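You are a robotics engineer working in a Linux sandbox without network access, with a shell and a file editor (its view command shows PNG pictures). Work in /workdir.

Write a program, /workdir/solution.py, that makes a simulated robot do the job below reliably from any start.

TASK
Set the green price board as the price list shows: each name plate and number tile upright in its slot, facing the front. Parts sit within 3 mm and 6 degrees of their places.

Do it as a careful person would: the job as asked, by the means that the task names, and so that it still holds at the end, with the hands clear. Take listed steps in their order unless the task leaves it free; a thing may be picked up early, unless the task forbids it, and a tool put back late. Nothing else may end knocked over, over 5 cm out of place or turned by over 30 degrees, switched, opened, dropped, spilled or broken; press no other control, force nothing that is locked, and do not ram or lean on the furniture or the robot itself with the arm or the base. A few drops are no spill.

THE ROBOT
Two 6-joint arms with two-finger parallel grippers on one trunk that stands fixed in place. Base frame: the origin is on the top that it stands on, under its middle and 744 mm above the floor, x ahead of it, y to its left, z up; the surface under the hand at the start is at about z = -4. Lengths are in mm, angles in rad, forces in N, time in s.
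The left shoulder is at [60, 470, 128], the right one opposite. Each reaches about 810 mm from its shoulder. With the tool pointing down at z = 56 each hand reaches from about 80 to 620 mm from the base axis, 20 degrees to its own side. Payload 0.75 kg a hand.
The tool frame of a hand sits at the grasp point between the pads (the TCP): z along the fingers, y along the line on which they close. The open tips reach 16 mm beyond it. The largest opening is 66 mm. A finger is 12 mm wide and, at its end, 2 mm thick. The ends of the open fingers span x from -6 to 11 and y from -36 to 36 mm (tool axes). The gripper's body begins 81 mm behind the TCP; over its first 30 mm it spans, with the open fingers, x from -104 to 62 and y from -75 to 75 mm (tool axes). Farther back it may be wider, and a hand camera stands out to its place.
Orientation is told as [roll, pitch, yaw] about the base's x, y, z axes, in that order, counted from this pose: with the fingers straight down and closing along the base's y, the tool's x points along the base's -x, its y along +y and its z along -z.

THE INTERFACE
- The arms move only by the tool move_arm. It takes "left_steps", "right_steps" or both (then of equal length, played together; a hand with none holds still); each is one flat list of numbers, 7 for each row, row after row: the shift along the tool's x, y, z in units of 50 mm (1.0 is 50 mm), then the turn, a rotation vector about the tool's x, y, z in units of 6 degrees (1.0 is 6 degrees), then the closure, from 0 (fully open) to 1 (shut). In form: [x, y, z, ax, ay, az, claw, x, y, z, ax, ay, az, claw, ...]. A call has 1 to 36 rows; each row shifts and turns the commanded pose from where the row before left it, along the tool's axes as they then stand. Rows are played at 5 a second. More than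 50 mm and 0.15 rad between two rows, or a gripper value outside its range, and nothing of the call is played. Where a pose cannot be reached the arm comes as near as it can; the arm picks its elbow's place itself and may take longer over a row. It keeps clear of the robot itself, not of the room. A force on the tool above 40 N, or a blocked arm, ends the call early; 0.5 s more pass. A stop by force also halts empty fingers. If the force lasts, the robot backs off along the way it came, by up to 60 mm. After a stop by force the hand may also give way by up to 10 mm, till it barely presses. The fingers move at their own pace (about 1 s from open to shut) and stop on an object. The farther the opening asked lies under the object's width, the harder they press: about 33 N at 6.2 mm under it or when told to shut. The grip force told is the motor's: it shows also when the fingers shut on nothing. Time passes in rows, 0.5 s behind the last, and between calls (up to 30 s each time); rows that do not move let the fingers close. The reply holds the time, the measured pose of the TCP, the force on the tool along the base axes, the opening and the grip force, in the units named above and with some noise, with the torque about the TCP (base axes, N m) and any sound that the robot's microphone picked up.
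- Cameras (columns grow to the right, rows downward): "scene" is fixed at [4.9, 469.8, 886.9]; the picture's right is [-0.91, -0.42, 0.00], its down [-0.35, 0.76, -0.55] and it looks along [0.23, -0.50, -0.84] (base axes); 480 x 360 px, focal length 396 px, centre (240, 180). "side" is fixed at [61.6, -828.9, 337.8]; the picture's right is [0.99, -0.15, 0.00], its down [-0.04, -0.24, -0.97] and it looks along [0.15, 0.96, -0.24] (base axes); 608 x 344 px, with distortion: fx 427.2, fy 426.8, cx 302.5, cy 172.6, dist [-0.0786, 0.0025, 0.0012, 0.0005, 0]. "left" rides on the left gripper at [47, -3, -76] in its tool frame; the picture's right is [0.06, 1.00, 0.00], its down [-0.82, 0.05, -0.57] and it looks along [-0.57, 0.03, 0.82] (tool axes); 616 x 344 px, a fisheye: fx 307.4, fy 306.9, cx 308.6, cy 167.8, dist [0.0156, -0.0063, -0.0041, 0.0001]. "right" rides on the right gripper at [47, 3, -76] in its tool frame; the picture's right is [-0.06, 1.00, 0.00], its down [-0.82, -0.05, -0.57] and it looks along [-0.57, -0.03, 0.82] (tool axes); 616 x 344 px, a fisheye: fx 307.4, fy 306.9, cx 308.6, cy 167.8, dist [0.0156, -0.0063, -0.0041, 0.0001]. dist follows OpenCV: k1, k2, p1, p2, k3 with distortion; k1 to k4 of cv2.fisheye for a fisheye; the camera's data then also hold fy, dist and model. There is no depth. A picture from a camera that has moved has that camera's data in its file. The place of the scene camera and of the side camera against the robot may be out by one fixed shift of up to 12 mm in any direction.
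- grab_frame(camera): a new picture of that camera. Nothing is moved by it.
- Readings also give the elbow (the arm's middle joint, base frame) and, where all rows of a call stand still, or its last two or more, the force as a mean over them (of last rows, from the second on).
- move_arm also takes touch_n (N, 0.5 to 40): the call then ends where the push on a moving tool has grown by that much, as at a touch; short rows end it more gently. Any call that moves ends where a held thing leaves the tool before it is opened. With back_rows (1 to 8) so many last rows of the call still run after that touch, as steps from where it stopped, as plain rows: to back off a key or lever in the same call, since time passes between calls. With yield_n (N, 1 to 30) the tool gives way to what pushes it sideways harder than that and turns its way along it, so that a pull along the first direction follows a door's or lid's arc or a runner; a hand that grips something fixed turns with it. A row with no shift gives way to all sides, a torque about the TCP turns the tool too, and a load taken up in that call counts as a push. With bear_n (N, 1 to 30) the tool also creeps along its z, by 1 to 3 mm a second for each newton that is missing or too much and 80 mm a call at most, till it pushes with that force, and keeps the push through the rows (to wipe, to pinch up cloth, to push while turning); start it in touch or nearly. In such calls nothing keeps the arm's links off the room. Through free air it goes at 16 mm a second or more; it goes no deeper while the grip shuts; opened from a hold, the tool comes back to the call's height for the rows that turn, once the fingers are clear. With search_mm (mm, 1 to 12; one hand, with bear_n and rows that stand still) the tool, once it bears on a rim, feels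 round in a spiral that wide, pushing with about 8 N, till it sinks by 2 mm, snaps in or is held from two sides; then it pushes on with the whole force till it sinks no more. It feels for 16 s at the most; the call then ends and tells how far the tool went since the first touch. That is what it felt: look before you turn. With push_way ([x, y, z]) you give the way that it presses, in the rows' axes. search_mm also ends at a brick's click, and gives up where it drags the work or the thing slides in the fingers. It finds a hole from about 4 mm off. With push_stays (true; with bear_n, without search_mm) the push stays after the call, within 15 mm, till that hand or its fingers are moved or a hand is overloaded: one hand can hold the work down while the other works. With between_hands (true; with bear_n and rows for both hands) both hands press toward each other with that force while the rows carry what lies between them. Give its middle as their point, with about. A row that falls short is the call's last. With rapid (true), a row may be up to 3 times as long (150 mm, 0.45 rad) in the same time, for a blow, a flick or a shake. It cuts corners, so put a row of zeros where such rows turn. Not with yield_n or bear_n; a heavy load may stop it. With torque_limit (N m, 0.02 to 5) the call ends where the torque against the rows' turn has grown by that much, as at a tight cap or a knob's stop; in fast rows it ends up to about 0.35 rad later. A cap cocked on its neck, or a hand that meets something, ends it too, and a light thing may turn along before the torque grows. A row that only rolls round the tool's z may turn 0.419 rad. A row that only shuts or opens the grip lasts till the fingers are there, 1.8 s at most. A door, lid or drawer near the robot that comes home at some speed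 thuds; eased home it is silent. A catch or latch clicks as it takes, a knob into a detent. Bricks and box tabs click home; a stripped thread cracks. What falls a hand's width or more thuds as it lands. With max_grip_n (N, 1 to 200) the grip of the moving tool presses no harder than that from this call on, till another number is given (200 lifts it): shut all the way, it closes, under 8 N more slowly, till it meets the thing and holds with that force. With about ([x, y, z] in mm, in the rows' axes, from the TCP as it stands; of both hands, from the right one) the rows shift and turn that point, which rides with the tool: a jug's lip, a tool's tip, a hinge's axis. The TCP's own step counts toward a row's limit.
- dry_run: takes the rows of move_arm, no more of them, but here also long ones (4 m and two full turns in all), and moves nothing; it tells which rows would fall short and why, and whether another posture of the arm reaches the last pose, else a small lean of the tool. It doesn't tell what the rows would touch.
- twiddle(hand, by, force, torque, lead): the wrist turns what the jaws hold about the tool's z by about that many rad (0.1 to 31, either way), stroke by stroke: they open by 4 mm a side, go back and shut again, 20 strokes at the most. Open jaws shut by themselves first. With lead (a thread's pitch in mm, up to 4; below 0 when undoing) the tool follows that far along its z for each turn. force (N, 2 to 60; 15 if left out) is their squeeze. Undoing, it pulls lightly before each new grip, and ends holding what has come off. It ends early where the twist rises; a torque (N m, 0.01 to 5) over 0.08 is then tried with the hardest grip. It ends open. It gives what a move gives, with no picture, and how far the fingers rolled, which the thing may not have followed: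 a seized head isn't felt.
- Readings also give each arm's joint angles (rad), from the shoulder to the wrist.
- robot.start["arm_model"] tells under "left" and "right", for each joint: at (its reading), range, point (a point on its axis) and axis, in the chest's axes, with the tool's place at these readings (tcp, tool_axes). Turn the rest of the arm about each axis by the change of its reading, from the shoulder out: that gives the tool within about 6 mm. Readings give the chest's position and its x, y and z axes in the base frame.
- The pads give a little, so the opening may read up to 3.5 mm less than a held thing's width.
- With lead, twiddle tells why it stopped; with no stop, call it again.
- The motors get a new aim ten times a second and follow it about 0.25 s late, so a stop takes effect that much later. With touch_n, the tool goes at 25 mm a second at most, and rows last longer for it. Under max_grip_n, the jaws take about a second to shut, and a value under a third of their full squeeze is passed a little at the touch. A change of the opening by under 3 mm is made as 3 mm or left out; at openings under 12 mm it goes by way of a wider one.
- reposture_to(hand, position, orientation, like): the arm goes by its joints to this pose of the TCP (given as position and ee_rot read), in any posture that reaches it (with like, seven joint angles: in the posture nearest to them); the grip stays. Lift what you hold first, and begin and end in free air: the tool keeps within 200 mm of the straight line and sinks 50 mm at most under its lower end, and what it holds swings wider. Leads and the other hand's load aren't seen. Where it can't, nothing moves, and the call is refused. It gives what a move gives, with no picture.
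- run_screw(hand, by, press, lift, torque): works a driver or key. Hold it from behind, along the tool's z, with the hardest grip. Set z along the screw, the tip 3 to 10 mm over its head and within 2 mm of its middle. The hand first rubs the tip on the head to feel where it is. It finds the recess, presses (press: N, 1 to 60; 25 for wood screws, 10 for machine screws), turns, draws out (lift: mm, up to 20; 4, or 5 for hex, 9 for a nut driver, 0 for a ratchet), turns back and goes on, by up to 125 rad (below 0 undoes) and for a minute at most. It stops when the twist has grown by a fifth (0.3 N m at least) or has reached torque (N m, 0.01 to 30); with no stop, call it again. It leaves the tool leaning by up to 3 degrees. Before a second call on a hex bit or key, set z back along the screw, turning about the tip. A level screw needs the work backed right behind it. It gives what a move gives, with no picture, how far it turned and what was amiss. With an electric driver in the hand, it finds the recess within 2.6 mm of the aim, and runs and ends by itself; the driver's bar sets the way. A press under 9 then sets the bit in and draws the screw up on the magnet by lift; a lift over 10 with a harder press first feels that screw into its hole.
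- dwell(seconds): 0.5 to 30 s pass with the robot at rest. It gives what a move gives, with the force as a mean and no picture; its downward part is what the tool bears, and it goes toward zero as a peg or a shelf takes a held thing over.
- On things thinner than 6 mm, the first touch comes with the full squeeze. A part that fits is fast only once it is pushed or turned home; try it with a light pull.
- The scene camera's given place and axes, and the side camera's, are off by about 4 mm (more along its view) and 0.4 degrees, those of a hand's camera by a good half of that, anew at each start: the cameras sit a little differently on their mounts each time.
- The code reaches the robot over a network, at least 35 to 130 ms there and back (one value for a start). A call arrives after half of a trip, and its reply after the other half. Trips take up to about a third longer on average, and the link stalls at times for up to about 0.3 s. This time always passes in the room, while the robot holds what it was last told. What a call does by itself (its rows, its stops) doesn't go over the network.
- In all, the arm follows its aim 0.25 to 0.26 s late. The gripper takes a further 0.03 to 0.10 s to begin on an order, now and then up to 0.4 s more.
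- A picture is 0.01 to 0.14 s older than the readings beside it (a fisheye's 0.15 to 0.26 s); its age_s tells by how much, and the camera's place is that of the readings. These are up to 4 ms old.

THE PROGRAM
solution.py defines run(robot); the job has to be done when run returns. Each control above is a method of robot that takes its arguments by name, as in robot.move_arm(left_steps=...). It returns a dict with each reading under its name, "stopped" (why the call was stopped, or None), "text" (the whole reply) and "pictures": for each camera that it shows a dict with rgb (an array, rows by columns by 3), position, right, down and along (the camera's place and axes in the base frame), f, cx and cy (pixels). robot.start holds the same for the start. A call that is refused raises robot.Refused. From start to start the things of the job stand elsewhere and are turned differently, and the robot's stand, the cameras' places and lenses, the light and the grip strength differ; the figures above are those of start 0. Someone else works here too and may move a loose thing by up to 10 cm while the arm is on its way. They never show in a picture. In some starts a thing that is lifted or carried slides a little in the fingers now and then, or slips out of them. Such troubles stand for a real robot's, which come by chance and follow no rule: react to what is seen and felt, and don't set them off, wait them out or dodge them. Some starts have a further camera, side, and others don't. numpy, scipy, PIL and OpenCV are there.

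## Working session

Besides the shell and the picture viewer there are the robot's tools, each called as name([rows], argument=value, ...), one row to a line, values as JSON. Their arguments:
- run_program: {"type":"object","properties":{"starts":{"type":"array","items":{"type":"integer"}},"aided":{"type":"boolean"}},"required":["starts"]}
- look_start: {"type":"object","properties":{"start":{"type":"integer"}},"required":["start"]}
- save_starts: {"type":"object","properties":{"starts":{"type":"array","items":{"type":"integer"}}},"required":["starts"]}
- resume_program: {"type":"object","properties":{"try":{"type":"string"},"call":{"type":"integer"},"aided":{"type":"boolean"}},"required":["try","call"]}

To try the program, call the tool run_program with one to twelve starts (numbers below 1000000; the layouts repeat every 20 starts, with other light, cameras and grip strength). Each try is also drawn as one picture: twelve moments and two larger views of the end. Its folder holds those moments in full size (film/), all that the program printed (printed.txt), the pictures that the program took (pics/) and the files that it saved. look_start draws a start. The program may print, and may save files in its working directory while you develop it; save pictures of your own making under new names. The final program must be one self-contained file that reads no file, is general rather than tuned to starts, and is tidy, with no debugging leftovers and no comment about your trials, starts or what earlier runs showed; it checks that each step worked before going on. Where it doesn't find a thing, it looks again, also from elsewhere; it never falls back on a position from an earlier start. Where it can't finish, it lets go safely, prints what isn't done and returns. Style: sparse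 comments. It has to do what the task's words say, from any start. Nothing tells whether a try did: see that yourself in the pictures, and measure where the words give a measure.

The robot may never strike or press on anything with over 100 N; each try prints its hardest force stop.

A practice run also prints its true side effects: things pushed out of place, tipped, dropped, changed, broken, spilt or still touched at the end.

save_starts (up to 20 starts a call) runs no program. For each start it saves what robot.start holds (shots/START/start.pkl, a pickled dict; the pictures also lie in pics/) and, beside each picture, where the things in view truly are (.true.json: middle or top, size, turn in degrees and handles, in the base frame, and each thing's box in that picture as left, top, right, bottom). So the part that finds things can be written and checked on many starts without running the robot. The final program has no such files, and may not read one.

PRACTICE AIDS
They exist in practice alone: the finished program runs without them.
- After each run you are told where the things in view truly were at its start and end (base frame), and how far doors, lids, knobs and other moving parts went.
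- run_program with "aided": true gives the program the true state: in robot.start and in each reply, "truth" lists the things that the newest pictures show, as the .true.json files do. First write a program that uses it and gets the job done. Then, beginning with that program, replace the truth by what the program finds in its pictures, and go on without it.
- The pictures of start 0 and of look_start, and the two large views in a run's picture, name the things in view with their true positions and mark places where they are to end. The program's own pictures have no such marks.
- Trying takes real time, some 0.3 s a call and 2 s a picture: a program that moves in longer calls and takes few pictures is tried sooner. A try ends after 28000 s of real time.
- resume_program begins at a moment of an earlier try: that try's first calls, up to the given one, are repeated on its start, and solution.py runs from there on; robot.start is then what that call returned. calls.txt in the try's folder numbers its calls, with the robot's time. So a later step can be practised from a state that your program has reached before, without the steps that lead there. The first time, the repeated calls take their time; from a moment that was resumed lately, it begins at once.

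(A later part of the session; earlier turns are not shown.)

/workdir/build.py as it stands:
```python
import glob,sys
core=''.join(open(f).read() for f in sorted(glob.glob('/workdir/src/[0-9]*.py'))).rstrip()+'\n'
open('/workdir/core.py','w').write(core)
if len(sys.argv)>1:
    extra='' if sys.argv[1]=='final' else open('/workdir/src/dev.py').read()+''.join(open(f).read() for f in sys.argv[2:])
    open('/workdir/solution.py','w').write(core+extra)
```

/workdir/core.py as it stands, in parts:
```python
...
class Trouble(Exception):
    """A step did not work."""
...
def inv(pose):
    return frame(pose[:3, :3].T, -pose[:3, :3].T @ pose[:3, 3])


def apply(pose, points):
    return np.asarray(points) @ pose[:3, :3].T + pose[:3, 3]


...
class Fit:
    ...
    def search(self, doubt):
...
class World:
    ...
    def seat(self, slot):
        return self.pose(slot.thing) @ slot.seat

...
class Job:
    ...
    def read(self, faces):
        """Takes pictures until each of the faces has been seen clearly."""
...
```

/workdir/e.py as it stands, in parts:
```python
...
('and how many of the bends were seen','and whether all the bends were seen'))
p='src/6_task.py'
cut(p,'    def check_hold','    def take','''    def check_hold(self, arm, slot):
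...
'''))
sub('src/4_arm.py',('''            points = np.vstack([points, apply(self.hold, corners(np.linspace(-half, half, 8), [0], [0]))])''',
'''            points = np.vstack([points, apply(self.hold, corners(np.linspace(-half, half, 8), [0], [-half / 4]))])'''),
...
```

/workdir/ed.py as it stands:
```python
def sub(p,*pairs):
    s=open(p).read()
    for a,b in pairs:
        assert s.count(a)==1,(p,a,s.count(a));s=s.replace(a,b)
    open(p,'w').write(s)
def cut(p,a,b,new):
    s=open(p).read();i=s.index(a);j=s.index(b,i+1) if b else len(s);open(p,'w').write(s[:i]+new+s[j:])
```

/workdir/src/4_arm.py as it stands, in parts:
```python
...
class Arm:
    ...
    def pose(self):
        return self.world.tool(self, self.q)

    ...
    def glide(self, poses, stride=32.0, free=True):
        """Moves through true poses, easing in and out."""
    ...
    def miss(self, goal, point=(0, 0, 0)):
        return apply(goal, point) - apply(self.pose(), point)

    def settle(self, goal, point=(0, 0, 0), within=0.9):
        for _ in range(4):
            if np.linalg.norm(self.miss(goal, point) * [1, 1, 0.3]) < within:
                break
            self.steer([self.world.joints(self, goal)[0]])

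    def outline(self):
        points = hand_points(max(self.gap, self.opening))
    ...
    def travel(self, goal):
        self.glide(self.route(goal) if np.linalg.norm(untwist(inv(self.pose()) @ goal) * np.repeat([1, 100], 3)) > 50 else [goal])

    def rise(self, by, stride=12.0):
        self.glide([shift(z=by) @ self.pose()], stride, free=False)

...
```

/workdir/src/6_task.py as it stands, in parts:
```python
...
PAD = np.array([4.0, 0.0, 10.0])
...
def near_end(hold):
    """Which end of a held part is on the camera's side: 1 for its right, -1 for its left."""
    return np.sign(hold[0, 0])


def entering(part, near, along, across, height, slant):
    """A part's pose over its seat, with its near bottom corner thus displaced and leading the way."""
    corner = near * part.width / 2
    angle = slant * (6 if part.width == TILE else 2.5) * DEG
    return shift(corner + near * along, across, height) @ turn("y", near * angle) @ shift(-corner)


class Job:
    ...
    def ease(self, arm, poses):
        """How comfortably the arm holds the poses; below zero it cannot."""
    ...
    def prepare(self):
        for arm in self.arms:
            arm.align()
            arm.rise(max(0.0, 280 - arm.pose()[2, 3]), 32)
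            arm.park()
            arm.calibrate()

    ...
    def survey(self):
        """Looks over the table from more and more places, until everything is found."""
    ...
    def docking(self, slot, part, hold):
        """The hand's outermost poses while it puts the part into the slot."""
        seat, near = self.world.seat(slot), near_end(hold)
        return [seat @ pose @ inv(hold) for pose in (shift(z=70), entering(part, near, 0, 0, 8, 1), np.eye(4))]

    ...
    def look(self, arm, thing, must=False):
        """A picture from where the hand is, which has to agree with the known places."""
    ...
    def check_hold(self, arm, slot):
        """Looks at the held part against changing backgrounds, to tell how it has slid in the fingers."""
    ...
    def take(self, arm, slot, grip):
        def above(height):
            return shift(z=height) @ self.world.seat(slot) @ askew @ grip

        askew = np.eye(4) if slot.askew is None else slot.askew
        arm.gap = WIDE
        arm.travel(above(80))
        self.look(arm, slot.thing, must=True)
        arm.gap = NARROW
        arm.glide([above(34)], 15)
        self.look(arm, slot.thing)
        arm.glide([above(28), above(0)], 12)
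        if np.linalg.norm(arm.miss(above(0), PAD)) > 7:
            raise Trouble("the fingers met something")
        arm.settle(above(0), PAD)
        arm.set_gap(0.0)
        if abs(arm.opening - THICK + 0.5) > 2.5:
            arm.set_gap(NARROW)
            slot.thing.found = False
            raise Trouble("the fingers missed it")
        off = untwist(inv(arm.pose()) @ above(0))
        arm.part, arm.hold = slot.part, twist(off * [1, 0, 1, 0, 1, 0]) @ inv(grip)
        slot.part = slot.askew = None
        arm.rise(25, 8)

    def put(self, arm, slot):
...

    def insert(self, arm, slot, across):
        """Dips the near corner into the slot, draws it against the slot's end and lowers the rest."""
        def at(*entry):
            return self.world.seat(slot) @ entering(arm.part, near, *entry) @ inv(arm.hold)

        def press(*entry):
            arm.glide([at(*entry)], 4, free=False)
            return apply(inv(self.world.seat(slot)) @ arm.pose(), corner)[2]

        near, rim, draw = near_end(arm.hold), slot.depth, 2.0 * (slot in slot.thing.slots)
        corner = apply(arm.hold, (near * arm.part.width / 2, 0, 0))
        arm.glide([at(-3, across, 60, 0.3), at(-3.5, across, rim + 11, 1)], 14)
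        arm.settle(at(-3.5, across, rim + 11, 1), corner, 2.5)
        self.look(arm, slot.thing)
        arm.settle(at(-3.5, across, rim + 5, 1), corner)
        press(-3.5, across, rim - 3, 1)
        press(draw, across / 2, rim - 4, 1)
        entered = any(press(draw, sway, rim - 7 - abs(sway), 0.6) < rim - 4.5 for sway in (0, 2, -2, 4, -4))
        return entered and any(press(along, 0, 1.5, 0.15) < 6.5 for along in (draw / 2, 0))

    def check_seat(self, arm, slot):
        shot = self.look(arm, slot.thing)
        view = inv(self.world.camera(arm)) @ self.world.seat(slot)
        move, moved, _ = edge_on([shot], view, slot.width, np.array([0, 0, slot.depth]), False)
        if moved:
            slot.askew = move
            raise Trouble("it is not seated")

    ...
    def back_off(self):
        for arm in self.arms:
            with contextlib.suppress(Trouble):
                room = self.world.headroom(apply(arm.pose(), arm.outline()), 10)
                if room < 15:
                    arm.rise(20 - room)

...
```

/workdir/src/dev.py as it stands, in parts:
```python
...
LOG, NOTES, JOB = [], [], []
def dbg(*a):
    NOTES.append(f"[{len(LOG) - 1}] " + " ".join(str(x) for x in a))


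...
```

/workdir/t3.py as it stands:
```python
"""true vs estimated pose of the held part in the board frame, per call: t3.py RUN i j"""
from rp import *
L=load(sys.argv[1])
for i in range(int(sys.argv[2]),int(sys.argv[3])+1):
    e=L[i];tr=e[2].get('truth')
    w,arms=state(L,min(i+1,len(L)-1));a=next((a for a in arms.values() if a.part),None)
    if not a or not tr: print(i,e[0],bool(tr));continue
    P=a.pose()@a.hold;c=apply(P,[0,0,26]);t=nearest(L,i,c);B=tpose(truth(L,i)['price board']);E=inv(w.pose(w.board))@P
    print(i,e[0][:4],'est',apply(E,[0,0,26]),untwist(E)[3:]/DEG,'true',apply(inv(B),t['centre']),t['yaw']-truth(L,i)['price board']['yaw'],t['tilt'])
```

```bash
cd /workdir && cat > ms.py <<'E'
"""held part's estimated miss in the part's frame for each glide/settle step of the insertion"""
import re,glob,sys,numpy as np
np.set_printoptions(suppress=True,precision=1,linewidth=170)
A=[];B=[]
for f in sorted(glob.glob(f'runs/{sys.argv[1]}*/notes.txt')):
    ls=open(f).read().split('\n')
    for k,l in enumerate(ls):
        m=re.search(r'glide (\w+) to \[(.*?)\] miss \[(.*?)\] F\[(.*?)\]',l)
        if m:
            v=np.array(m[3].split(),float);B.append(v)
            if 'edge_on True' in ls[k-1] and 'settle' in ls[k+1]: A.append(v)
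            if np.linalg.norm(v)>8 and 'start37' not in f: print(f[5:16],l[:100])
for X in (A,B):
    X=np.array(X);print(len(X),np.percentile(np.hypot(X[:,0],X[:,1]),[50,80,95,99]),np.percentile(abs(X[:,2]),[50,80,95,99]))
E
python3 ms.py '01[2-9]'
```

```text
012_start1/ [2] glide left to [283.3  64.4 280. ] miss [-0.6  1.1  9. ] F[-2.8  6.4 -3.3] o66.1
012_start11 [2] glide left to [340.1 100.3 280. ] miss [-0.9  1.   8.3] F[-4.1  5.8 -4.6] o65.9
012_start15 [2] glide left to [339.2 104.6 280. ] miss [0.  0.8 8.6] F[-2.9  5.  -4.4] o66.0
012_start15 [54] glide right to [317.1  26.1 156.3] miss [ 1.8  3.9 16.7] F[1.6 2.4 0.6] o4.8
012_start4/ [2] glide left to [347.6  72.3 280. ] miss [ 1.6 -1.9 37. ] F[ 0.5 -0.1  1.5] o66.0
013_start10 [2] glide left to [345.4  81.1 280. ] miss [-0.8  1.1  8.8] F[-4.2  6.2 -5. ] o66.0
013_start12 [2] glide left to [331.2 125.8 280. ] miss [-0.9  0.9  9.2] F[-3.1  4.6 -4.1] o65.9
013_start12 [172] glide right to [370.3  38.9  87.6] miss [-3.2  1.5 -7.4] F[ 0.1 -4.6 10. ] o5.0
013_start12 [173] glide right to [376.2  40.   85.6] miss [ 2.2  2.  -9.7] F[ -6.9 -14.5   7.2] o5.0
013_start12 [252] glide right to [433.5  -6.9 118.1] miss [ 0.3 -1.4 -8.3] F[ 1.  -1.   5.6] o5.0
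013_start12 [253] glide right to [429.6  -7.6 118.1] miss [-0.4 -0.8 -8.4] F[4.9 5.3 2.5] o5.0
013_start12 [254] glide right to [435.5  -6.5 116.1] miss [  2.1  -0.9 -10.4] F[-8.3 -9.1  5.2] o5.0
013_start12 [255] glide right to [427.7  -8.  116.1] miss [ -2.2  -1.2 -10.4] F[6.  4.9 4.7] o5.0
013_start12 [269] glide right to [435.5  -6.7 116.2] miss [ 1.   0.7 -9.2] F[-7.4 -9.   6. ] o5.0
013_start13 [2] glide left to [349.6  58.4 280. ] miss [  8.3 -11.7  37.3] F[ 1.6 -3.5  2.4] o65.9
013_start3/ [2] glide left to [348.7  64.1 280. ] miss [ 5.3 -7.1 42.4] F[ 0.   0.3 -1.3] o66.1
013_start5/ [2] glide left to [289.3  32.4 280. ] miss [ 2.2 -4.1 42. ] F[-2.9  4.9 -2.5] o65.9
013_start7/ [2] glide left to [343.8  87.4 280. ] miss [-0.5  0.9  8.5] F[-4.1  5.6 -3.6] o66.1
013_start7/ [205] glide right to [336.2  41.2 115.2] miss [-4.1  0.5 -7.4] F[ 0.7 -1.7 13.6] o4.9
013_start7/ [206] glide right to [342.2  41.6 113.2] miss [ 1.6  0.7 -9.4] F[ -3.7 -14.2  14.1] o4.9
013_start7/ [207] glide right to [334.2  41.1 113.2] miss [-5.5  0.5 -9.1] F[ 4.   3.1 14.7] o4.9
013_start7/ [222] glide right to [336.2  41.1 115.2] miss [-3.4  0.6 -7.5] F[3.3 2.6 2.8] o4.9
013_start7/ [223] glide right to [342.1  41.5 113.2] miss [  1.3  -3.8 -10.3] F[-4.9 -6.6  3.7] o4.9
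013_start7/ [224] glide right to [334.2  40.9 113.2] miss [ -1.9  -1.  -10.6] F[4.2 6.8 4.3] o4.9
013_start9/ [9] glide right to [ 310.3 -170.7  280. ] miss [-0.6 -0.3  8.5] F[-3.1 -2.8 -3.6] o66.0
014_start14 [2] glide left to [291.2   5.1 280. ] miss [ 12.5 -26.1  50.2] F[-0.2  0.8 -2.1] o66.0
014_start14 [9] glide right to [ 339.7 -307.9  280. ] miss [-2.  -0.6  8. ] F[-3.1 -2.4 -2.7] o66.0
014_start14 [67] glide right to [253.6  -6.5  54.5] miss [ 3.2 -1.  -9.1] F[-4.4 -3.6  9.7] o4.9
014_start16 [2] glide left to [345.5  79.9 280. ] miss [-1.   1.2  8.7] F[-4.   6.1 -3. ] o66.0
014_start16 [9] glide right to [ 311.5 -169.8  280. ] miss [-0.7 -0.8  8.4] F[-3.  -3.1 -3.3] o66.0
014_start18 [2] glide left to [349.5  59.9 280. ] miss [  7.8 -11.3  36.7] F[-0.7  2.1 -2.1] o66.0
014_start18 [264] glide right to [430.3  29.3 118.1] miss [ 2.2  1.3 -9.3] F[ -9.  -15.9   6.6] o4.8
014_start18 [265] glide right to [422.3  28.5 118.1] miss [-3.1  2.  -7.2] F[5.6 5.5 1.5] o4.8
014_start18 [301] glide right to [433.2 -27.9 122.7] miss [ 2.9 -0.7 -7.5] F[-4.1 -2.3  3.4] o4.8
014_start19 [2] glide left to [289.9  20.3 280. ] miss [  6.4 -10.7  46.9] F[ 1.7 -1.2 -0.7] o66.0
014_start19 [9] glide right to [ 345.8 -307.4  280. ] miss [ 0.  -0.1  8.9] F[-3.3 -0.5 -2.6] o66.0
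014_start20 [2] glide left to [288.5  30.9 280. ] miss [-0.3  0.6 44.3] F[-2.7  5.5 -2.9] o66.0
014_start22 [2] glide left to [347.5  71.2 280. ] miss [ 2.2 -2.7 40.7] F[-3.5  3.7 -2.6] o65.9
014_start22 [9] glide right to [ 350.  -229.5  280. ] miss [-1.  -0.4  8. ] F[-2.6 -3.7 -2.6] o65.9
014_start26 [2] glide left to [289.8  30.  280. ] miss [ 3.8 -6.1 40.6] F[ 3.2 -5.4  1.9] o65.9
014_start26 [9] glide right to [ 348.3 -283.4  280. ] miss [-0.1 -0.2  8.2] F[-3.1 -2.  -3. ] o65.9
014_start26 [91] glide right to [360.4 -82.2  53.7] miss [ 3.5 -3.3 -7.1] F[-8.5 -6.6  7.9] o5.1
014_start26 [239] glide right to [452.2 -25.7 116.9] miss [-3.8  0.1 -7.6] F[ 1.6 -0.1  2.9] o5.1
014_start26 [240] glide right to [458.2 -25.5 114.9] miss [ -0.9  -3.1 -10. ] F[-2.8 -1.3  4.7] o5.1
014_start26 [241] glide right to [450.2 -25.7 114.9] miss [ -2.   -0.5 -10. ] F[6.8 5.8 5. ] o5.1
015_start23 [2] glide left to [346.4  77.6 280. ] miss [-0.4  0.9  8.9] F[-4.4  5.5 -5.2] o65.9
015_start38 [2] glide left to [343.4  86.9 280. ] miss [-0.9  1.2  8.3] F[-4.   5.3 -4.7] o65.9
015_start38 [9] glide right to [ 358.1 -216.1  280. ] miss [-0.7 -1.3  8.1] F[-3.2 -4.6 -4.2] o65.9
015_start58 [2] glide left to [350.   55.1 280. ] miss [  9.  -13.2  42.9] F[ 0.5  0.  -1.4] o66.0
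015_start58 [9] glide right to [ 356.7 -298.9  280. ] miss [-0.2 -0.5  8.7] F[-3.5 -1.7 -3.7] o66.0
303 [1.2 1.9 2.5 3.3] [1.1 1.9 3.  4.2]
4310 [1.2 1.9 2.8 4.1] [1.  2.  5.  9.1]
```

```bash
cd /workdir && python3 t3.py 013_start7 196 208; echo; python3 t3.py 013_start7 215 224;echo; python3 t3.py 013_start7 231 238; echo; python3 t3.py 013_start12 246 255; echo;  python3 t3.py 014_start26 233 241; echo; python3 t3.py 015_start38 196 207
```

```text
196 move est [ 30.56  41.13 166.9 ] [ 0.08 -0.16 -0.05] true [ 29.93  41.01 167.  ] 1.0 0
197 grab est [ 30.29  41.1  166.74] [ 0.11 -0.12 -0.08] true [ 29.93  41.01 167.  ] 1.0 0
198 move est [ 30.4   50.27 129.74] [-0.15 -5.94 -0.08] true [ 29.63  51.06 131.  ] 1.0 6
199 grab est [ 30.19  50.44 130.19] [-0.16 -6.    0.08] true [ 29.63  51.06 131.  ] 1.0 6
200 move est [ 30.23  50.68 120.9 ] [-0.1  -6.28  0.39] true [ 29.63  51.06 122.  ] 1.0 6
201 move est [ 30.71  50.36 115.28] [ 0.11 -5.88  0.08] true [ 30.56  49.99 116.  ] 0.0 6
202 move est [ 26.58  51.02 115.56] [ 0.12 -5.71  0.06] true [ 26.64  51.27 116.  ] 0.0 6
203 move est [ 27.65  50.97 115.18] [ 0.25 -3.33 -0.01] true [ 27.64  51.2  116.  ] 0.0 3
204 move est [ 26.97  52.02 115.57] [ 0.35 -3.16  0.07] true [ 26.71  52.26 116.  ] 1.0 3
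205 move est [ 26.89  52.14 115.47] [ 0.08 -2.87 -0.18] true [ 26.71  52.26 116.  ] 0.0 3
206 move est [ 26.68  52.45 115.56] [ 0.62 -2.81  0.28] true [ 26.71  52.26 116.  ] 1.0 3
207 move est [ 26.85  51.7  115.24] [ 0.74 -2.24 -0.43] true [ 26.64  51.27 116.  ] 0.0 3
208 move est [ 24.95  47.1  171.51] [ 1.01 -2.1  -0.23] true [ 25.36  47.35 172.  ] 0.0 3

215 move est [ 30.75  52.19 120.35] [-0.05 -5.9  -0.16] true [ 30.7   51.99 121.  ] 0.0 6
216 move est [ 31.51  51.72 121.97] [-0.15 -6.19 -0.08] true [ 30.7   51.99 123.  ] 0.0 7
217 move est [ 30.97  52.02 121.05] [ 0.24 -6.02  0.16] true [ 30.7   51.99 122.  ] 1.0 6
218 move est [ 30.16  51.27 117.64] [ 0.24 -5.79  0.06] true [ 29.63  51.06 118.  ] 1.0 6
219 move est [ 25.97  51.47 116.24] [-0.03 -5.79  0.07] true [ 25.64  51.34 117.  ] 1.0 6
220 move est [ 26.87  51.45 115.65] [ 0.15 -3.47 -0.01] true [ 26.64  51.27 116.  ] 1.0 4
221 move est [ 26.91  51.55 115.35] [-0.07 -3.24 -0.05] true [ 26.64  51.27 116.  ] 0.0 4
222 move est [ 27.07  51.48 115.54] [ 0.32 -3.19 -0.28] true [ 26.64  51.27 116.  ] 0.0 4
223 move est [ 22.2   53.1  116.41] [ 0.59 -2.67  0.02] true [ 21.79  53.61 117.  ] 1.0 3
224 move est [ 25.23  48.21 116.7 ] [ 0.72 -2.55 -0.28] true [ 25.43  48.34 117.  ] 0.0 3

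231 grab est [ 31.26  49.19 132.02] [ 0.25 -5.74  0.  ] true [ 31.56  49.92 133.  ] 1.0 6
232 move est [ 31.17  48.62 123.65] [-0.31 -6.08  0.02] true [ 30.49  48.99 124.  ] 0.0 6
233 move est [ 30.38  49.83 115.04] [ 0.08 -6.08  0.11] true [ 29.56  50.06 115.  ] 1.0 6
234 move est [ 27.1   49.71 112.63] [ 0.26 -6.2  -0.07] true [ 26.57  50.27 113.  ] 0.0 7
235 move est [ 28.55  50.65 108.56] [-0.17 -4.05 -0.13] true [ 27.64  51.2  109.  ] 0.0 4
236 move_arm True
237 move_arm True
238 move_arm True

246 grab est [ 88.59  51.15 130.2 ] [ 0.12 -5.73  0.1 ] true [ 89.35  50.89 131.  ] 0.0 6
247 move est [ 88.02  51.1  119.06] [-0.42 -6.11 -0.11] true [ 88.37  51.08 119.  ] -1.0 6
248 move est [ 86.75  50.3  121.5 ] [ 0.05 -6.23 -0.25] true [ 87.2   50.29 122.  ] -1.0 6
249 move est [ 85.86  49.21 117.21] [-0.15 -6.05 -0.05] true [ 86.02  49.5  117.  ] -1.0 6
250 move est [ 81.13  50.66 117.05] [ 0.18 -5.71 -0.1 ] true [ 82.1   50.26 117.  ] -1.0 6
251 move est [ 81.39  50.93 116.62] [ 0.25 -3.4  -0.14] true [ 82.1   50.26 117.  ] -1.0 3
252 move est [ 80.72  52.04 116.36] [ 0.36 -2.88 -0.23] true [ 81.31  51.43 117.  ] -1.0 3
253 move est [ 81.48  48.76 116.51] [ 0.82 -3.   -0.17] true [ 81.72  48.3  117.  ] -1.0 3
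254 move est [ 80.93  52.22 116.44] [ 0.71 -3.12  0.37] true [ 81.31  51.43 117.  ] 0.0 3
255 move est [ 81.45  48.63 116.53] [ 0.97 -3.05 -0.31] true [ 82.7  48.1 117. ] -1.0 3

233 move est [ 30.84  48.82 120.08] [-0.25 -6.28  0.  ] true [ 30.73  48.96 121.  ] 0.0 6
234 move est [ 31.33  49.64 124.42] [-0.11 -5.76  0.  ] true [ 30.76  49.96 125.  ] 0.0 6
235 move est [ 30.02  50.8  114.5 ] [ 0.24 -6.03  0.24] true [ 29.8   50.99 116.  ] 0.0 6
236 move est [ 26.6   51.1  115.17] [ 0.03 -6.27  0.07] true [ 25.8   51.13 116.  ] 0.0 6
237 move est [ 26.28  52.19 115.73] [ 0.39 -3.44  0.1 ] true [ 25.84  52.13 117.  ] 0.0 3
238 move est [ 26.34  52.77 115.74] [ 0.38 -3.21  0.16] true [ 25.87  53.13 117.  ] 0.0 3
239 move est [ 26.4   52.02 115.67] [ 0.86 -3.19 -0.14] true [ 25.84  52.13 117.  ] 0.0 3
240 move est [ 23.11  55.13 116.07] [ 0.74 -2.79  0.35] true [ 22.94  55.23 117.  ] 0.0 3
241 move est [ 25.67  48.22 116.14] [ 0.9  -2.78  0.02] true [ 25.7   48.13 117.  ] 0.0 3

196 grab est [126.7   39.29 168.29] [-0.08 -0.18  0.11] true [127.89  39.   168.  ] 0.0 0
197 move est [128.45  49.95 129.54] [ 0.28 -5.78  0.01] true [128.84  49.96 130.  ] 0.0 6
198 grab est [128.13  50.08 129.7 ] [ 0.22 -5.81  0.06] true [128.84  49.96 130.  ] 0.0 6
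199 move est [127.47  50.84 123.8 ] [ 0.21 -5.75 -0.03] true [127.85  50.05 124.  ] 0.0 6
200 move est [128.46  49.68 122.85] [-0.07 -6.05  0.01] true [128.76  48.96 123.  ] 0.0 6
201 move est [128.18  49.66 114.98] [ 0.1  -5.87 -0.03] true [128.76  48.96 115.  ] 0.0 6
202 move est [125.05  50.21 113.44] [-0.18 -5.99 -0.06] true [125.86  50.22 113.  ] 0.0 6
203 move est [125.79  50.85 109.52] [-0.37 -3.61  0.1 ] true [126.85  50.13 109.  ] 0.0 4
204 move_arm True
205 move_arm True
206 move_arm True
207 grab_frame True
```

```bash
cd /workdir && awk -F'[][]' '$2>=200 && $2<=207' runs/015_start38/notes.txt | cut -c1-150; python3 - <<'E'
import re,glob,numpy as np
# last press before release: z miss
Z=[]
for f in sorted(glob.glob('runs/01[2-9]*/notes.txt')):
    ls=[l for l in open(f).read().split('\n') if 'glide' in l]
    for a,b in zip(ls,ls[1:]):
        if float(a.split(' o')[-1])<7 and 17<float(b.split(' o')[-1])<19: Z.append(-float(re.search(r'miss \[(.*?)\]',a)[1].split()[2])+1.5)
print(len(Z),np.percentile(Z,[1,10,50,80,90,97,100]))
E
cat src/x2.py; cat eo.py
```

```text
[200] settle [ 0.4 -0.2 -0.2]
[201] glide right to [435.1 -71.2 122.3] miss [ 0.4 -0.4 -0.3] F[5.7 5.3 1.8] o5.1
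[202] glide right to [434.7 -65.7 121.3] miss [-0.4  1.8  0.2] F[-5.7 -5.8 -2.2] o5.1
[203] glide right to [434.8 -67.5 117.4] miss [-1.1  1.4  0.5] F[5.9 5.6 0.1] o5.1
[204] glide right to [435.1 -70.5 110.9] miss [-0.9  0.2  1. ] F[4.9 4.  1.8] o5.1
[206] glide right to [436.3 -70.3 155. ] miss [0.1 1.8 0.9] F[-5.5 -4.1 -2.7] o17.9
[207] track right price board q0.87 s147 [373.6  57.4 -84.9] z-7.9
[207] edge_on False [-0.9  5.6] -3.6 MOVED True
[207] trouble TROUBLE it is not seated
278 [-0.223  0.7    2.1    3.1    3.8    4.7    6.6  ]


def dev_main(job):
    a = job.arms[1]
    job.arms[0].park()
    a.travel(a.station(300, 100, 200, -90, 5))
    c0 = a.chain.inverse(a.aim); out = []
    def go(tag, seq):
        a.play([a.chain.forward(c0 + np.array(d) * 1e-3) for d in seq])
        r = LOG[-1][2]
        out.append(f"{tag} {np.array(seq[-1]) * np.ones(6)} {(a.q - c0) * 1e3} {(np.delete(r['right_joint angles'], 2) - c0) * 1e3}")
    for d in list(range(2, 25, 2)) + list(range(22, -1, -2)):
        go("ramp", [d, d])
    for k in range(3):
        go("jump", [30, 30]); go("jump", [0, 0])
    for k in range(3):
        go("slow", list(np.linspace(0, 30, 9)) + [30]); go("slow", list(np.linspace(30, 0, 9)) + [0])
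    for j in (1, 2, 5):
        for k in range(2):
            go("one", [np.eye(6)[j] * 20] * 2); go("one", [0, 0])
    open("o.txt", "w").write("\n".join(out))
"""eo.py run i j k: replay edge_on with overlay"""
from rp import *
def replay(L,i,more=()):
    w,a,sh=scene(L,i);w2,arms2=state(L,min(i+1,len(L)-1));w.state=w2.state
    if a.part: P=a.pose()@a.hold;wd=a.part.width
    else:
        s=min([s for t in w.things for s in t.slots+t.rests if s.part],key=lambda s:np.linalg.norm(np.maximum(abs(apply(inv(w.seat(s))@a.pose(),PAD)[:2])-[s.width/2,0],0)));P=w.seat(s);wd=s.width
    v=inv(w.camera(a))@P
    sl,*sc=edge_on([sh]+[scene(L,k)[2] for k in more],v,wd,apply(inv(a.hold),PAD) if a.part else np.array([0,0,14.]),bool(a.part) and all(s.cast(v@at,apply(v,[(near_end(a.hold)*(wd/2+2),0,0)]))[0]>1 for s,at in w.around(P)))
    c=apply(P,[0,0,26]);t=nearest(L,i,c);b=truth(L,i)['price board']
    d=apply(inv(P)@w.pose(w.board)@inv(tpose(b)),t['centre'])-[0,0,26]
    return w,a,sh,v,wd,sl,sc,d,t
def par(m): return np.r_[(apply(m,[0,0,26])-[0,0,26])[::2],untwist(m)[4]/DEG].round(1)
if __name__=='__main__':
  ims=[]
  for arg in sys.argv[1:]:
    if '_' in arg: L=load(arg);continue
    i=int(arg);w,a,sh,v,wd,sl,sc,d,t=replay(L,i)
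    print(i,bool(a.part),par(sl),sc,'true',d.round(1),t['tilt'])
    im=draw(sh,[],2,1.3);h=wd/2*np.sign(inv(v)[0,3]);pts=np.array([(x,y,z) for x,z in((h,0),(h,52),(-h,52)) for y in(-3,3)])
    for V,col in((v,(0,0,255)),(v@sl,(0,255,255))):
        for p in sh.project(apply(V,pts)): cv2.circle(im,tuple(np.round((p+.5)*2).astype(int)),2,col,-1)
    im=im[:,500:730].copy();cv2.putText(im,str(i),(5,20),0,.6,(0,255,255),2);ims.append(im)
  mont(ims,8,'v/m.png')
```

```bash
cd /workdir && python3 eo.py 015_start38 207 220 249 015_start37 177 207 231 253
```

```text
207 False [-0.9  5.6 -3.6] [True, np.True_] true [-0.2  0.   0. ] 0
220 True [ 0.5 -5.9  3.5] [True, np.True_] true [ 1.4 -0.3 -5.5] 4
249 True [ 0.  -0.3 -0.2] [False, np.True_] true [ 0.7  0.4 -0.2] 1
177 False [-0.2  0.1 -0.1] [False, np.False_] true [5.5 3.8 5. ] 90
207 False [ 1.9 -1.7  4.8] [True, np.False_] true [5.5 0.9 0. ] 65
231 False [-1.5  3.3 -2.8] [True, np.False_] true [0.5 1.6 5. ] 90
253 False [-0.8  0.6 -0.3] [False, np.False_] true [4.6 2.1 5. ] 90
```

View /workdir/v/m.png

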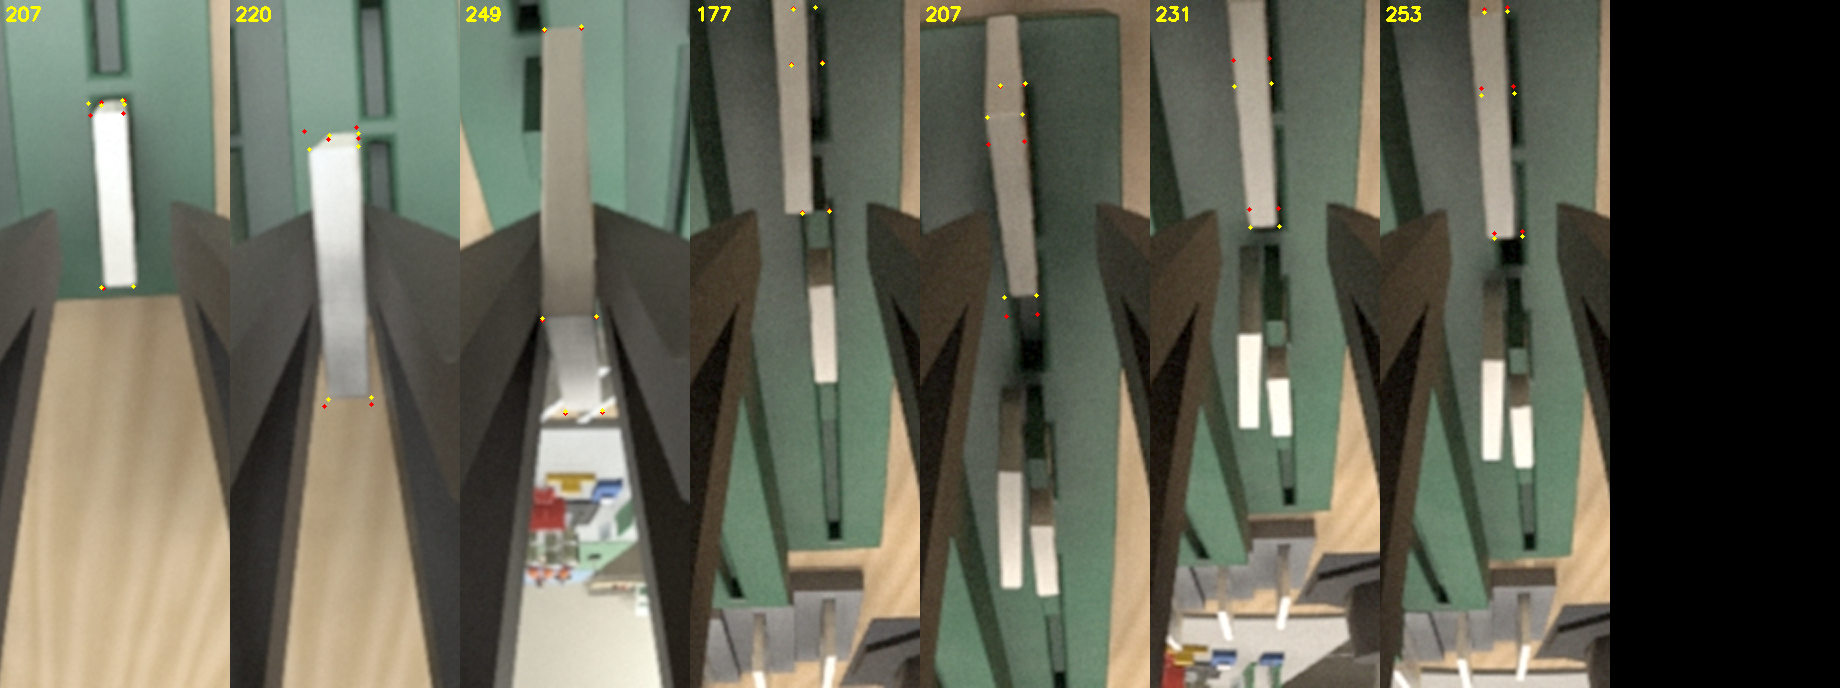

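```bash
cd /workdir && python3 - <<'E'
from ed import *
cut('src/6_task.py','    def insert(self','    def check_seat','''    def insert(self, arm, slot, across):
        """Dips the near corner into the slot, draws it against the slot's end and lowers the rest."""
        def at(*entry):
            return self.world.seat(slot) @ entering(arm.part, near, *entry) @ inv(arm.hold)

        def press(*entries, stride=4):
            arm.glide([at(*entry) for entry in entries], stride, free=False)
            return apply(inv(self.world.seat(slot)) @ arm.pose(), corner)

        near, rim, draw = near_end(arm.hold), slot.depth, 2.0 * (slot in slot.thing.slots)
        corner = apply(arm.hold, (near * arm.part.width / 2, 0, 0))
        if press((0, 0, 60, 0.2), (0, 0, rim + 18, 0.6), stride=12)[2] > rim + 24:
            return False
        self.look(arm, slot.thing)
        arm.glide([at(-3.5, across, rim + 6, 1)], 8)
        arm.settle(at(-3.5, across, rim + 5, 1), corner)
        # A part that catches on the bevel slides off it when rubbed along it.
        for push in (0, 2, 4):
            press((-3.5, across, rim - 3 - push, 1))
            press((draw, across, rim - 5 - push, 1))
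            spot = press((draw, across / 2, rim - 8 - push, 0.6))
            if spot[2] < rim - 5:
                return any(press((along, 0, height, 0.15))[2] < 5 for along, height in ((draw / 2, 1), (0, -2)))
            across -= 0.8 * spot[1]
        return False

''')
sub('src/4_arm.py',("""        for _ in range(4):
            if np.linalg.norm(self.miss(goal, point) * [1, 1, 0.3]) < within:
                break
""","""        for _ in range(4):
            if np.linalg.norm(self.miss(goal, point) * [1, 1, 0.3]) < within:
                break
            if np.linalg.norm(self.miss(goal, point)) > 8:
                raise Trouble("something is in the way")
"""))
sub('src/6_task.py',("""        if np.linalg.norm(arm.miss(above(0), PAD)) > 7:
            raise Trouble("the fingers met something")
""",""))
open('src/x4.py','w').write('''

def dev_main(job):
    job.prepare(); job.survey()
    out = []
    for source, targets in ((22, [1, 2, 3, 5, 6, 7, 9, 10, 11] * 2), (33, [0, 4, 8] * 2)):
        source = job.slots[source]
        stop, plan = job.plan(source, job.slots[targets[-3]])
        arm = plan.arm
        job.take(arm, source, plan.grip)
        for k, t in enumerate(targets):
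            slot = job.slots[t]
            try:
                if job.ease(arm, job.docking(slot, arm.part, arm.hold)) < -0.06:
                    continue
                if k % 3 == 0 or not ok:
                    job.check_hold(arm, slot)
                else:
                    arm.travel(job.world.seat(slot) @ entering(arm.part, near_end(arm.hold), 0, -9, 66, 0) @ inv(arm.hold))
                    job.look(arm, slot.thing)
                dbg("INSERT", t)
                n = len(NOTES)
                ok = job.insert(arm, slot, 0)
                n = sum("glide" in x for x in NOTES[n:])
                out.append("." if ok and n == 6 else f" {t}:{n}{'' if ok else 'X'}@{len(LOG)} ")
                arm.rise(60)
            except Trouble as e:
                out.append(f" {t}:{e} ")
                job.back_off()
        job.put(arm, slot)
    print("".join(out))
''')
E
python3 build.py dev src/x4.py
```

```text
(no output)
```

run_program(starts=[37,7,12,26,21,14], aided=true)

```text
start 37: the program ran to its end; ended at 596 s after 377 calls; force stops 0; side effects: none; picture: runs/016_start37/film.png
truly, at the start (base frame, mm): price board middle [291.0, 41.0, 60.0], turned -82.0 degrees; kiwi name plate middle [345.0, 357.0, 63.0], turned -86.0 degrees; number zero tile middle [205.0, -209.0, 33.0], turned -90.0 degrees; number seven tile middle [297.0, -256.0, 53.0], turned -90.0 degrees; number five tile middle [251.0, -301.0, 43.0], turned -90.0 degrees; avocado name plate middle [207.0, 347.0, 33.0], turned -86.0 degrees; number one tile middle [205.0, -301.0, 33.0], turned -90.0 degrees; number four tile middle [251.0, -255.0, 43.0], turned -90.0 degrees; number eight tile middle [297.0, -302.0, 53.0], turned -90.0 degrees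; lime name plate middle [253.0, 350.0, 43.0], turned -86.0 degrees; number zero tile middle [205.0, -255.0, 33.0], turned -90.0 degrees; number five tile middle [251.0, -347.0, 43.0], turned -90.0 degrees; number nine tile middle [297.0, -348.0, 53.0], turned -90.0 degrees; number six tile middle [297.0, -210.0, 53.0], turned -90.0 degrees; number three tile middle [251.0, -209.0, 43.0], turned -90.0 degrees; tile holder middle [251.0, -278.0, 19.0], turned -90.0 degrees
truly, at the end (base frame, mm): price board middle [291.0, 41.0, 60.0], turned -82.0 degrees; kiwi name plate middle [328.0, 133.0, 102.0], turned -82.0 degrees; number zero tile middle [205.0, -210.0, 33.0], turned -90.0 degrees; number seven tile middle [297.0, -256.0, 53.0], turned -90.0 degrees; number five tile middle [251.0, -302.0, 43.0], turned -90.0 degrees; avocado name plate middle [207.0, 347.0, 33.0], turned -86.0 degrees; number one tile middle [205.0, -302.0, 33.0], turned -90.0 degrees; number four tile middle [251.0, -256.0, 43.0], turned -90.0 degrees; number eight tile middle [297.0, -302.0, 53.0], turned -90.0 degrees; lime name plate middle [253.0, 350.0, 43.0], turned -86.0 degrees; number zero tile middle [205.0, -256.0, 33.0], turned -90.0 degrees; number five tile middle [251.0, -348.0, 43.0], turned -90.0 degrees; number nine tile middle [297.0, -348.0, 53.0], turned -90.0 degrees; lemon name plate middle [299.0, 353.0, 53.0], turned -86.0 degrees; price list middle [530.0, 101.0, 132.0], turned -86.0 degrees; plate holder middle [276.0, 352.0, 24.0], turned -86.0 degrees
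...... 9:10@121  10:9@135  11:9@149  1:9@164 ..... 9:9@234 ........
calls 378 cpu 27

start 7: the program ran to its end; ended at 221 s after 128 calls; force stops 0; side effects: pb tile4 is still touched; picture: runs/016_start7/film.png
truly, at the start (base frame, mm): price board middle [290.0, 75.0, 52.0], turned -86.0 degrees; kiwi name plate middle [355.0, 354.0, 55.0], turned -115.0 degrees; number zero tile middle [236.0, -158.0, 25.0], turned -89.0 degrees; number seven tile middle [329.0, -202.0, 45.0], turned -89.0 degrees; number five tile middle [284.0, -249.0, 35.0], turned -89.0 degrees; avocado name plate middle [230.0, 414.0, 25.0], turned -115.0 degrees; number one tile middle [238.0, -250.0, 25.0], turned -89.0 degrees; number four tile middle [283.0, -203.0, 35.0], turned -89.0 degrees; number eight tile middle [330.0, -248.0, 45.0], turned -89.0 degrees; lime name plate middle [272.0, 394.0, 35.0], turned -115.0 degrees; number zero tile middle [237.0, -204.0, 25.0], turned -89.0 degrees; number five tile middle [285.0, -295.0, 35.0], turned -89.0 degrees; number nine tile middle [331.0, -294.0, 45.0], turned -89.0 degrees; number six tile middle [328.0, -156.0, 45.0], turned -89.0 degrees; number three tile middle [282.0, -157.0, 35.0], turned -89.0 degrees; tile holder middle [284.0, -226.0, 11.0], turned -89.0 degrees
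truly, at the end (base frame, mm): price board middle [290.0, 75.0, 52.0], turned -86.0 degrees; kiwi name plate middle [355.0, 354.0, 55.0], turned -115.0 degrees; number zero tile middle [236.0, -158.0, 25.0], turned -89.0 degrees; number seven tile middle [329.0, -202.0, 45.0], turned -89.0 degrees; number five tile middle [284.0, -249.0, 35.0], turned -89.0 degrees; avocado name plate middle [230.0, 414.0, 25.0], turned -115.0 degrees; number one tile middle [238.0, -250.0, 25.0], turned -89.0 degrees; number four tile middle [283.0, -203.0, 35.0], turned -89.0 degrees; number eight tile middle [330.0, -248.0, 45.0], turned -89.0 degrees; lime name plate middle [272.0, 394.0, 35.0], turned -115.0 degrees; number zero tile middle [237.0, -204.0, 25.0], turned -89.0 degrees; number five tile middle [285.0, -295.0, 35.0], turned -89.0 degrees; number nine tile middle [331.0, -294.0, 45.0], turned -89.0 degrees; number three tile middle [335.0, -32.0, 171.0], turned -86.0 degrees; number six tile middle [328.0, -156.0, 45.0], turned -89.0 degrees; tile holder middle [284.0, -226.0, 11.0], turned -89.0 degrees
"solution.py", line 1263, in put
    self.check_hold(arm, slot)
    ~~~~~~~~~~~~~~~^^^^^^^^^^^
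  File "solution.py", line 1230, in check_hold
    shots.append(self.look(arm, slot.thing, must=not shots))
                 ~~~~~~~~~^^^^^^^^^^^^^^^^^^^^^^^^^^^^^^^^^
  File "solution.py", line 1222, in look
    raise Trouble("no longer there: " + ", ".join(self.missing()))
<run_path>.Trouble: no longer there: price board

calls 129 cpu 14

start 12: the program ran to its end; ended at 247 s after 138 calls; force stops 0; side effects: pb tile4 is still touched; picture: runs/016_start12/film.png
truly, at the start (base frame, mm): price board middle [366.0, 72.0, 57.0], turned -79.0 degrees; kiwi name plate middle [320.0, 359.0, 60.0], turned -106.0 degrees; number zero tile middle [331.0, -205.0, 30.0], turned -79.0 degrees; number seven tile middle [430.0, -231.0, 50.0], turned -79.0 degrees; number five tile middle [394.0, -286.0, 40.0], turned -79.0 degrees; avocado name plate middle [187.0, 398.0, 30.0], turned -106.0 degrees; number one tile middle [349.0, -295.0, 30.0], turned -79.0 degrees; number four tile middle [385.0, -241.0, 40.0], turned -79.0 degrees; number eight tile middle [439.0, -277.0, 50.0], turned -79.0 degrees; lime name plate middle [232.0, 385.0, 40.0], turned -106.0 degrees; number zero tile middle [340.0, -250.0, 30.0], turned -79.0 degrees; number five tile middle [404.0, -331.0, 40.0], turned -79.0 degrees; number nine tile middle [449.0, -322.0, 50.0], turned -79.0 degrees; number three tile middle [376.0, -196.0, 40.0], turned -79.0 degrees; number six tile middle [421.0, -186.0, 50.0], turned -79.0 degrees; lemon name plate middle [276.0, 372.0, 50.0], turned -106.0 degrees
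truly, at the end (base frame, mm): price board middle [366.0, 72.0, 57.0], turned -79.0 degrees; kiwi name plate middle [320.0, 359.0, 60.0], turned -106.0 degrees; number zero tile middle [331.0, -205.0, 30.0], turned -79.0 degrees; number seven tile middle [430.0, -231.0, 50.0], turned -79.0 degrees; number five tile middle [394.0, -286.0, 40.0], turned -79.0 degrees; avocado name plate middle [187.0, 398.0, 30.0], turned -106.0 degrees; number one tile middle [349.0, -295.0, 30.0], turned -79.0 degrees; number four tile middle [385.0, -241.0, 40.0], turned -79.0 degrees; number eight tile middle [439.0, -277.0, 50.0], turned -79.0 degrees; lime name plate middle [232.0, 385.0, 40.0], turned -106.0 degrees; number zero tile middle [340.0, -250.0, 30.0], turned -79.0 degrees; number five tile middle [403.0, -331.0, 40.0], turned -79.0 degrees; number nine tile middle [449.0, -322.0, 50.0], turned -79.0 degrees; number three tile middle [416.0, -64.0, 136.0], turned -79.0 degrees; number six tile middle [421.0, -186.0, 50.0], turned -79.0 degrees; tile holder middle [390.0, -263.0, 16.0], turned -79.0 degrees
Traceback (most recent call last):
  File "solution.py", line 1440, in run
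    dev_main(JOB[0])
    ~~~~~~~~^^^^^^^^
  File "solution.py", line 1476, in dev_main
    job.put(arm, slot)
    ~~~~~~~^^^^^^^^^^^
  File "solution.py", line 1265, in put
    raise Trouble("out of reach")
<run_path>.Trouble: out of reach

calls 139 cpu 16

start 26: the program ran to its end; ended at 564 s after 350 calls; force stops 0; side effects: none; picture: runs/016_start26/film.png
truly, at the start (base frame, mm): price board middle [401.0, 8.0, 55.0], turned -88.0 degrees; kiwi name plate middle [327.0, 356.0, 58.0], turned -49.0 degrees; number zero tile middle [304.0, -276.0, 28.0], turned -71.0 degrees; number seven tile middle [406.0, -289.0, 48.0], turned -71.0 degrees; number five tile middle [378.0, -348.0, 38.0], turned -71.0 degrees; avocado name plate middle [222.0, 267.0, 28.0], turned -49.0 degrees; number one tile middle [335.0, -363.0, 28.0], turned -71.0 degrees; number four tile middle [363.0, -305.0, 38.0], turned -71.0 degrees; number eight tile middle [421.0, -333.0, 48.0], turned -71.0 degrees; lime name plate middle [257.0, 297.0, 38.0], turned -49.0 degrees; number zero tile middle [319.0, -320.0, 28.0], turned -71.0 degrees; number five tile middle [393.0, -391.0, 38.0], turned -71.0 degrees; number nine tile middle [437.0, -376.0, 48.0], turned -71.0 degrees; number six tile middle [391.0, -246.0, 48.0], turned -71.0 degrees; number three tile middle [348.0, -261.0, 38.0], turned -71.0 degrees; tile holder middle [370.0, -326.0, 14.0], turned -71.0 degrees
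truly, at the end (base frame, mm): price board middle [401.0, 8.0, 55.0], turned -88.0 degrees; kiwi name plate middle [448.0, 95.0, 97.0], turned -88.0 degrees; number zero tile middle [304.0, -276.0, 28.0], turned -71.0 degrees; number seven tile middle [406.0, -289.0, 48.0], turned -71.0 degrees; number five tile middle [378.0, -348.0, 38.0], turned -71.0 degrees; avocado name plate middle [222.0, 267.0, 28.0], turned -49.0 degrees; number one tile middle [335.0, -363.0, 28.0], turned -71.0 degrees; number four tile middle [363.0, -305.0, 38.0], turned -71.0 degrees; number eight tile middle [421.0, -333.0, 48.0], turned -71.0 degrees; lime name plate middle [257.0, 297.0, 38.0], turned -49.0 degrees; number zero tile middle [319.0, -320.0, 28.0], turned -71.0 degrees; number five tile middle [393.0, -391.0, 38.0], turned -71.0 degrees; number nine tile middle [437.0, -376.0, 48.0], turned -71.0 degrees; price list middle [598.0, 151.0, 128.0], turned -82.0 degrees; number three tile middle [455.0, -118.0, 97.0], turned -88.0 degrees; lemon name plate middle [292.0, 327.0, 48.0], turned -49.0 degrees
.... 6:9@97 ...................
calls 351 cpu 27

start 21: the program ran to its end; ended at 675 s after 382 calls; force stops 0; side effects: none; picture: runs/016_start21/film.png
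truly, at the start (base frame, mm): price board middle [268.0, 47.0, 53.0], turned -109.0 degrees; kiwi name plate middle [379.0, 380.0, 56.0], turned -78.0 degrees; number zero tile middle [93.0, -187.0, 26.0], turned -84.0 degrees; number seven tile middle [190.0, -222.0, 46.0], turned -84.0 degrees; number five tile middle [149.0, -273.0, 36.0], turned -84.0 degrees; avocado name plate middle [244.0, 351.0, 26.0], turned -78.0 degrees; number one tile middle [103.0, -278.0, 26.0], turned -84.0 degrees; number four tile middle [144.0, -228.0, 36.0], turned -84.0 degrees; number eight tile middle [195.0, -268.0, 46.0], turned -84.0 degrees; lime name plate middle [289.0, 360.0, 36.0], turned -78.0 degrees; number zero tile middle [98.0, -233.0, 26.0], turned -84.0 degrees; number five tile middle [154.0, -319.0, 36.0], turned -84.0 degrees; number nine tile middle [200.0, -314.0, 46.0], turned -84.0 degrees; price list middle [512.0, -39.0, 125.0], turned -95.0 degrees; number six tile middle [184.0, -177.0, 46.0], turned -84.0 degrees; number three tile middle [139.0, -182.0, 36.0], turned -84.0 degrees
truly, at the end (base frame, mm): price board middle [268.0, 47.0, 53.0], turned -109.0 degrees; kiwi name plate middle [343.0, 112.0, 95.0], turned -109.0 degrees; number zero tile middle [93.0, -187.0, 26.0], turned -83.0 degrees; number seven tile middle [190.0, -222.0, 46.0], turned -83.0 degrees; number five tile middle [149.0, -273.0, 36.0], turned -83.0 degrees; avocado name plate middle [244.0, 351.0, 26.0], turned -78.0 degrees; number one tile middle [103.0, -279.0, 26.0], turned -83.0 degrees; number four tile middle [144.0, -228.0, 36.0], turned -83.0 degrees; number eight tile middle [195.0, -268.0, 46.0], turned -83.0 degrees; lime name plate middle [289.0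, 360.0, 36.0], turned -78.0 degrees; number zero tile middle [98.0, -233.0, 26.0], turned -83.0 degrees; number five tile middle [154.0, -319.0, 36.0], turned -83.0 degrees; number nine tile middle [200.0, -314.0, 46.0], turned -83.0 degrees; lemon name plate middle [334.0, 370.0, 46.0], turned -78.0 degrees; price list middle [512.0, -39.0, 125.0], turned -95.0 degrees; number three tile middle [275.0, -91.0, 95.0], turned -109.0 degrees
 1:9@79 ... 6:9@125 .......... 9:9@251 ........
calls 383 cpu 35

start 14: the program ran to its end; ended at 606 s after 381 calls; force stops 0; side effects: none; picture: runs/016_start14/film.png
truly, at the start (base frame, mm): price board middle [303.0, 13.0, 58.0], turned -100.0 degrees; kiwi name plate middle [386.0, 333.0, 61.0], turned -91.0 degrees; number zero tile middle [343.0, -278.0, 31.0], turned -86.0 degrees; number seven tile middle [438.0, -316.0, 51.0], turned -86.0 degrees; number five tile middle [396.0, -366.0, 41.0], turned -86.0 degrees; avocado name plate middle [248.0, 335.0, 31.0], turned -91.0 degrees; number one tile middle [350.0, -369.0, 31.0], turned -86.0 degrees; number four tile middle [392.0, -320.0, 41.0], turned -86.0 degrees; number eight tile middle [442.0, -362.0, 51.0], turned -86.0 degrees; lime name plate middle [294.0, 335.0, 41.0], turned -91.0 degrees; number zero tile middle [346.0, -324.0, 31.0], turned -86.0 degrees; number five tile middle [399.0, -412.0, 41.0], turned -86.0 degrees; number nine tile middle [445.0, -408.0, 51.0], turned -86.0 degrees; number three tile middle [389.0, -274.0, 41.0], turned -86.0 degrees; number six tile middle [435.0, -271.0, 51.0], turned -86.0 degrees; number two tile middle [354.0, -415.0, 31.0], turned -86.0 degrees
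truly, at the end (base frame, mm): price board middle [303.0, 13.0, 58.0], turned -100.0 degrees; kiwi name plate middle [368.0, 89.0, 100.0], turned -100.0 degrees; number zero tile middle [343.0, -278.0, 31.0], turned -86.0 degrees; number seven tile middle [438.0, -316.0, 51.0], turned -86.0 degrees; number five tile middle [396.0, -366.0, 41.0], turned -86.0 degrees; avocado name plate middle [248.0, 335.0, 31.0], turned -91.0 degrees; number one tile middle [350.0, -369.0, 31.0], turned -86.0 degrees; number four tile middle [392.0, -320.0, 41.0], turned -86.0 degrees; number eight tile middle [442.0, -362.0, 51.0], turned -86.0 degrees; lime name plate middle [294.0, 335.0, 41.0], turned -91.0 degrees; number zero tile middle [346.0, -324.0, 31.0], turned -86.0 degrees; number five tile middle [399.0, -412.0, 41.0], turned -86.0 degrees; number nine tile middle [445.0, -408.0, 51.0], turned -86.0 degrees; lemon name plate middle [340.0, 334.0, 51.0], turned -91.0 degrees; plate holder middle [317.0, 334.0, 22.0], turned -91.0 degrees; number three tile middle [329.0, -122.0, 100.0], turned -100.0 degrees
......... 1:9@160 ..............
calls 382 cpu 27
```

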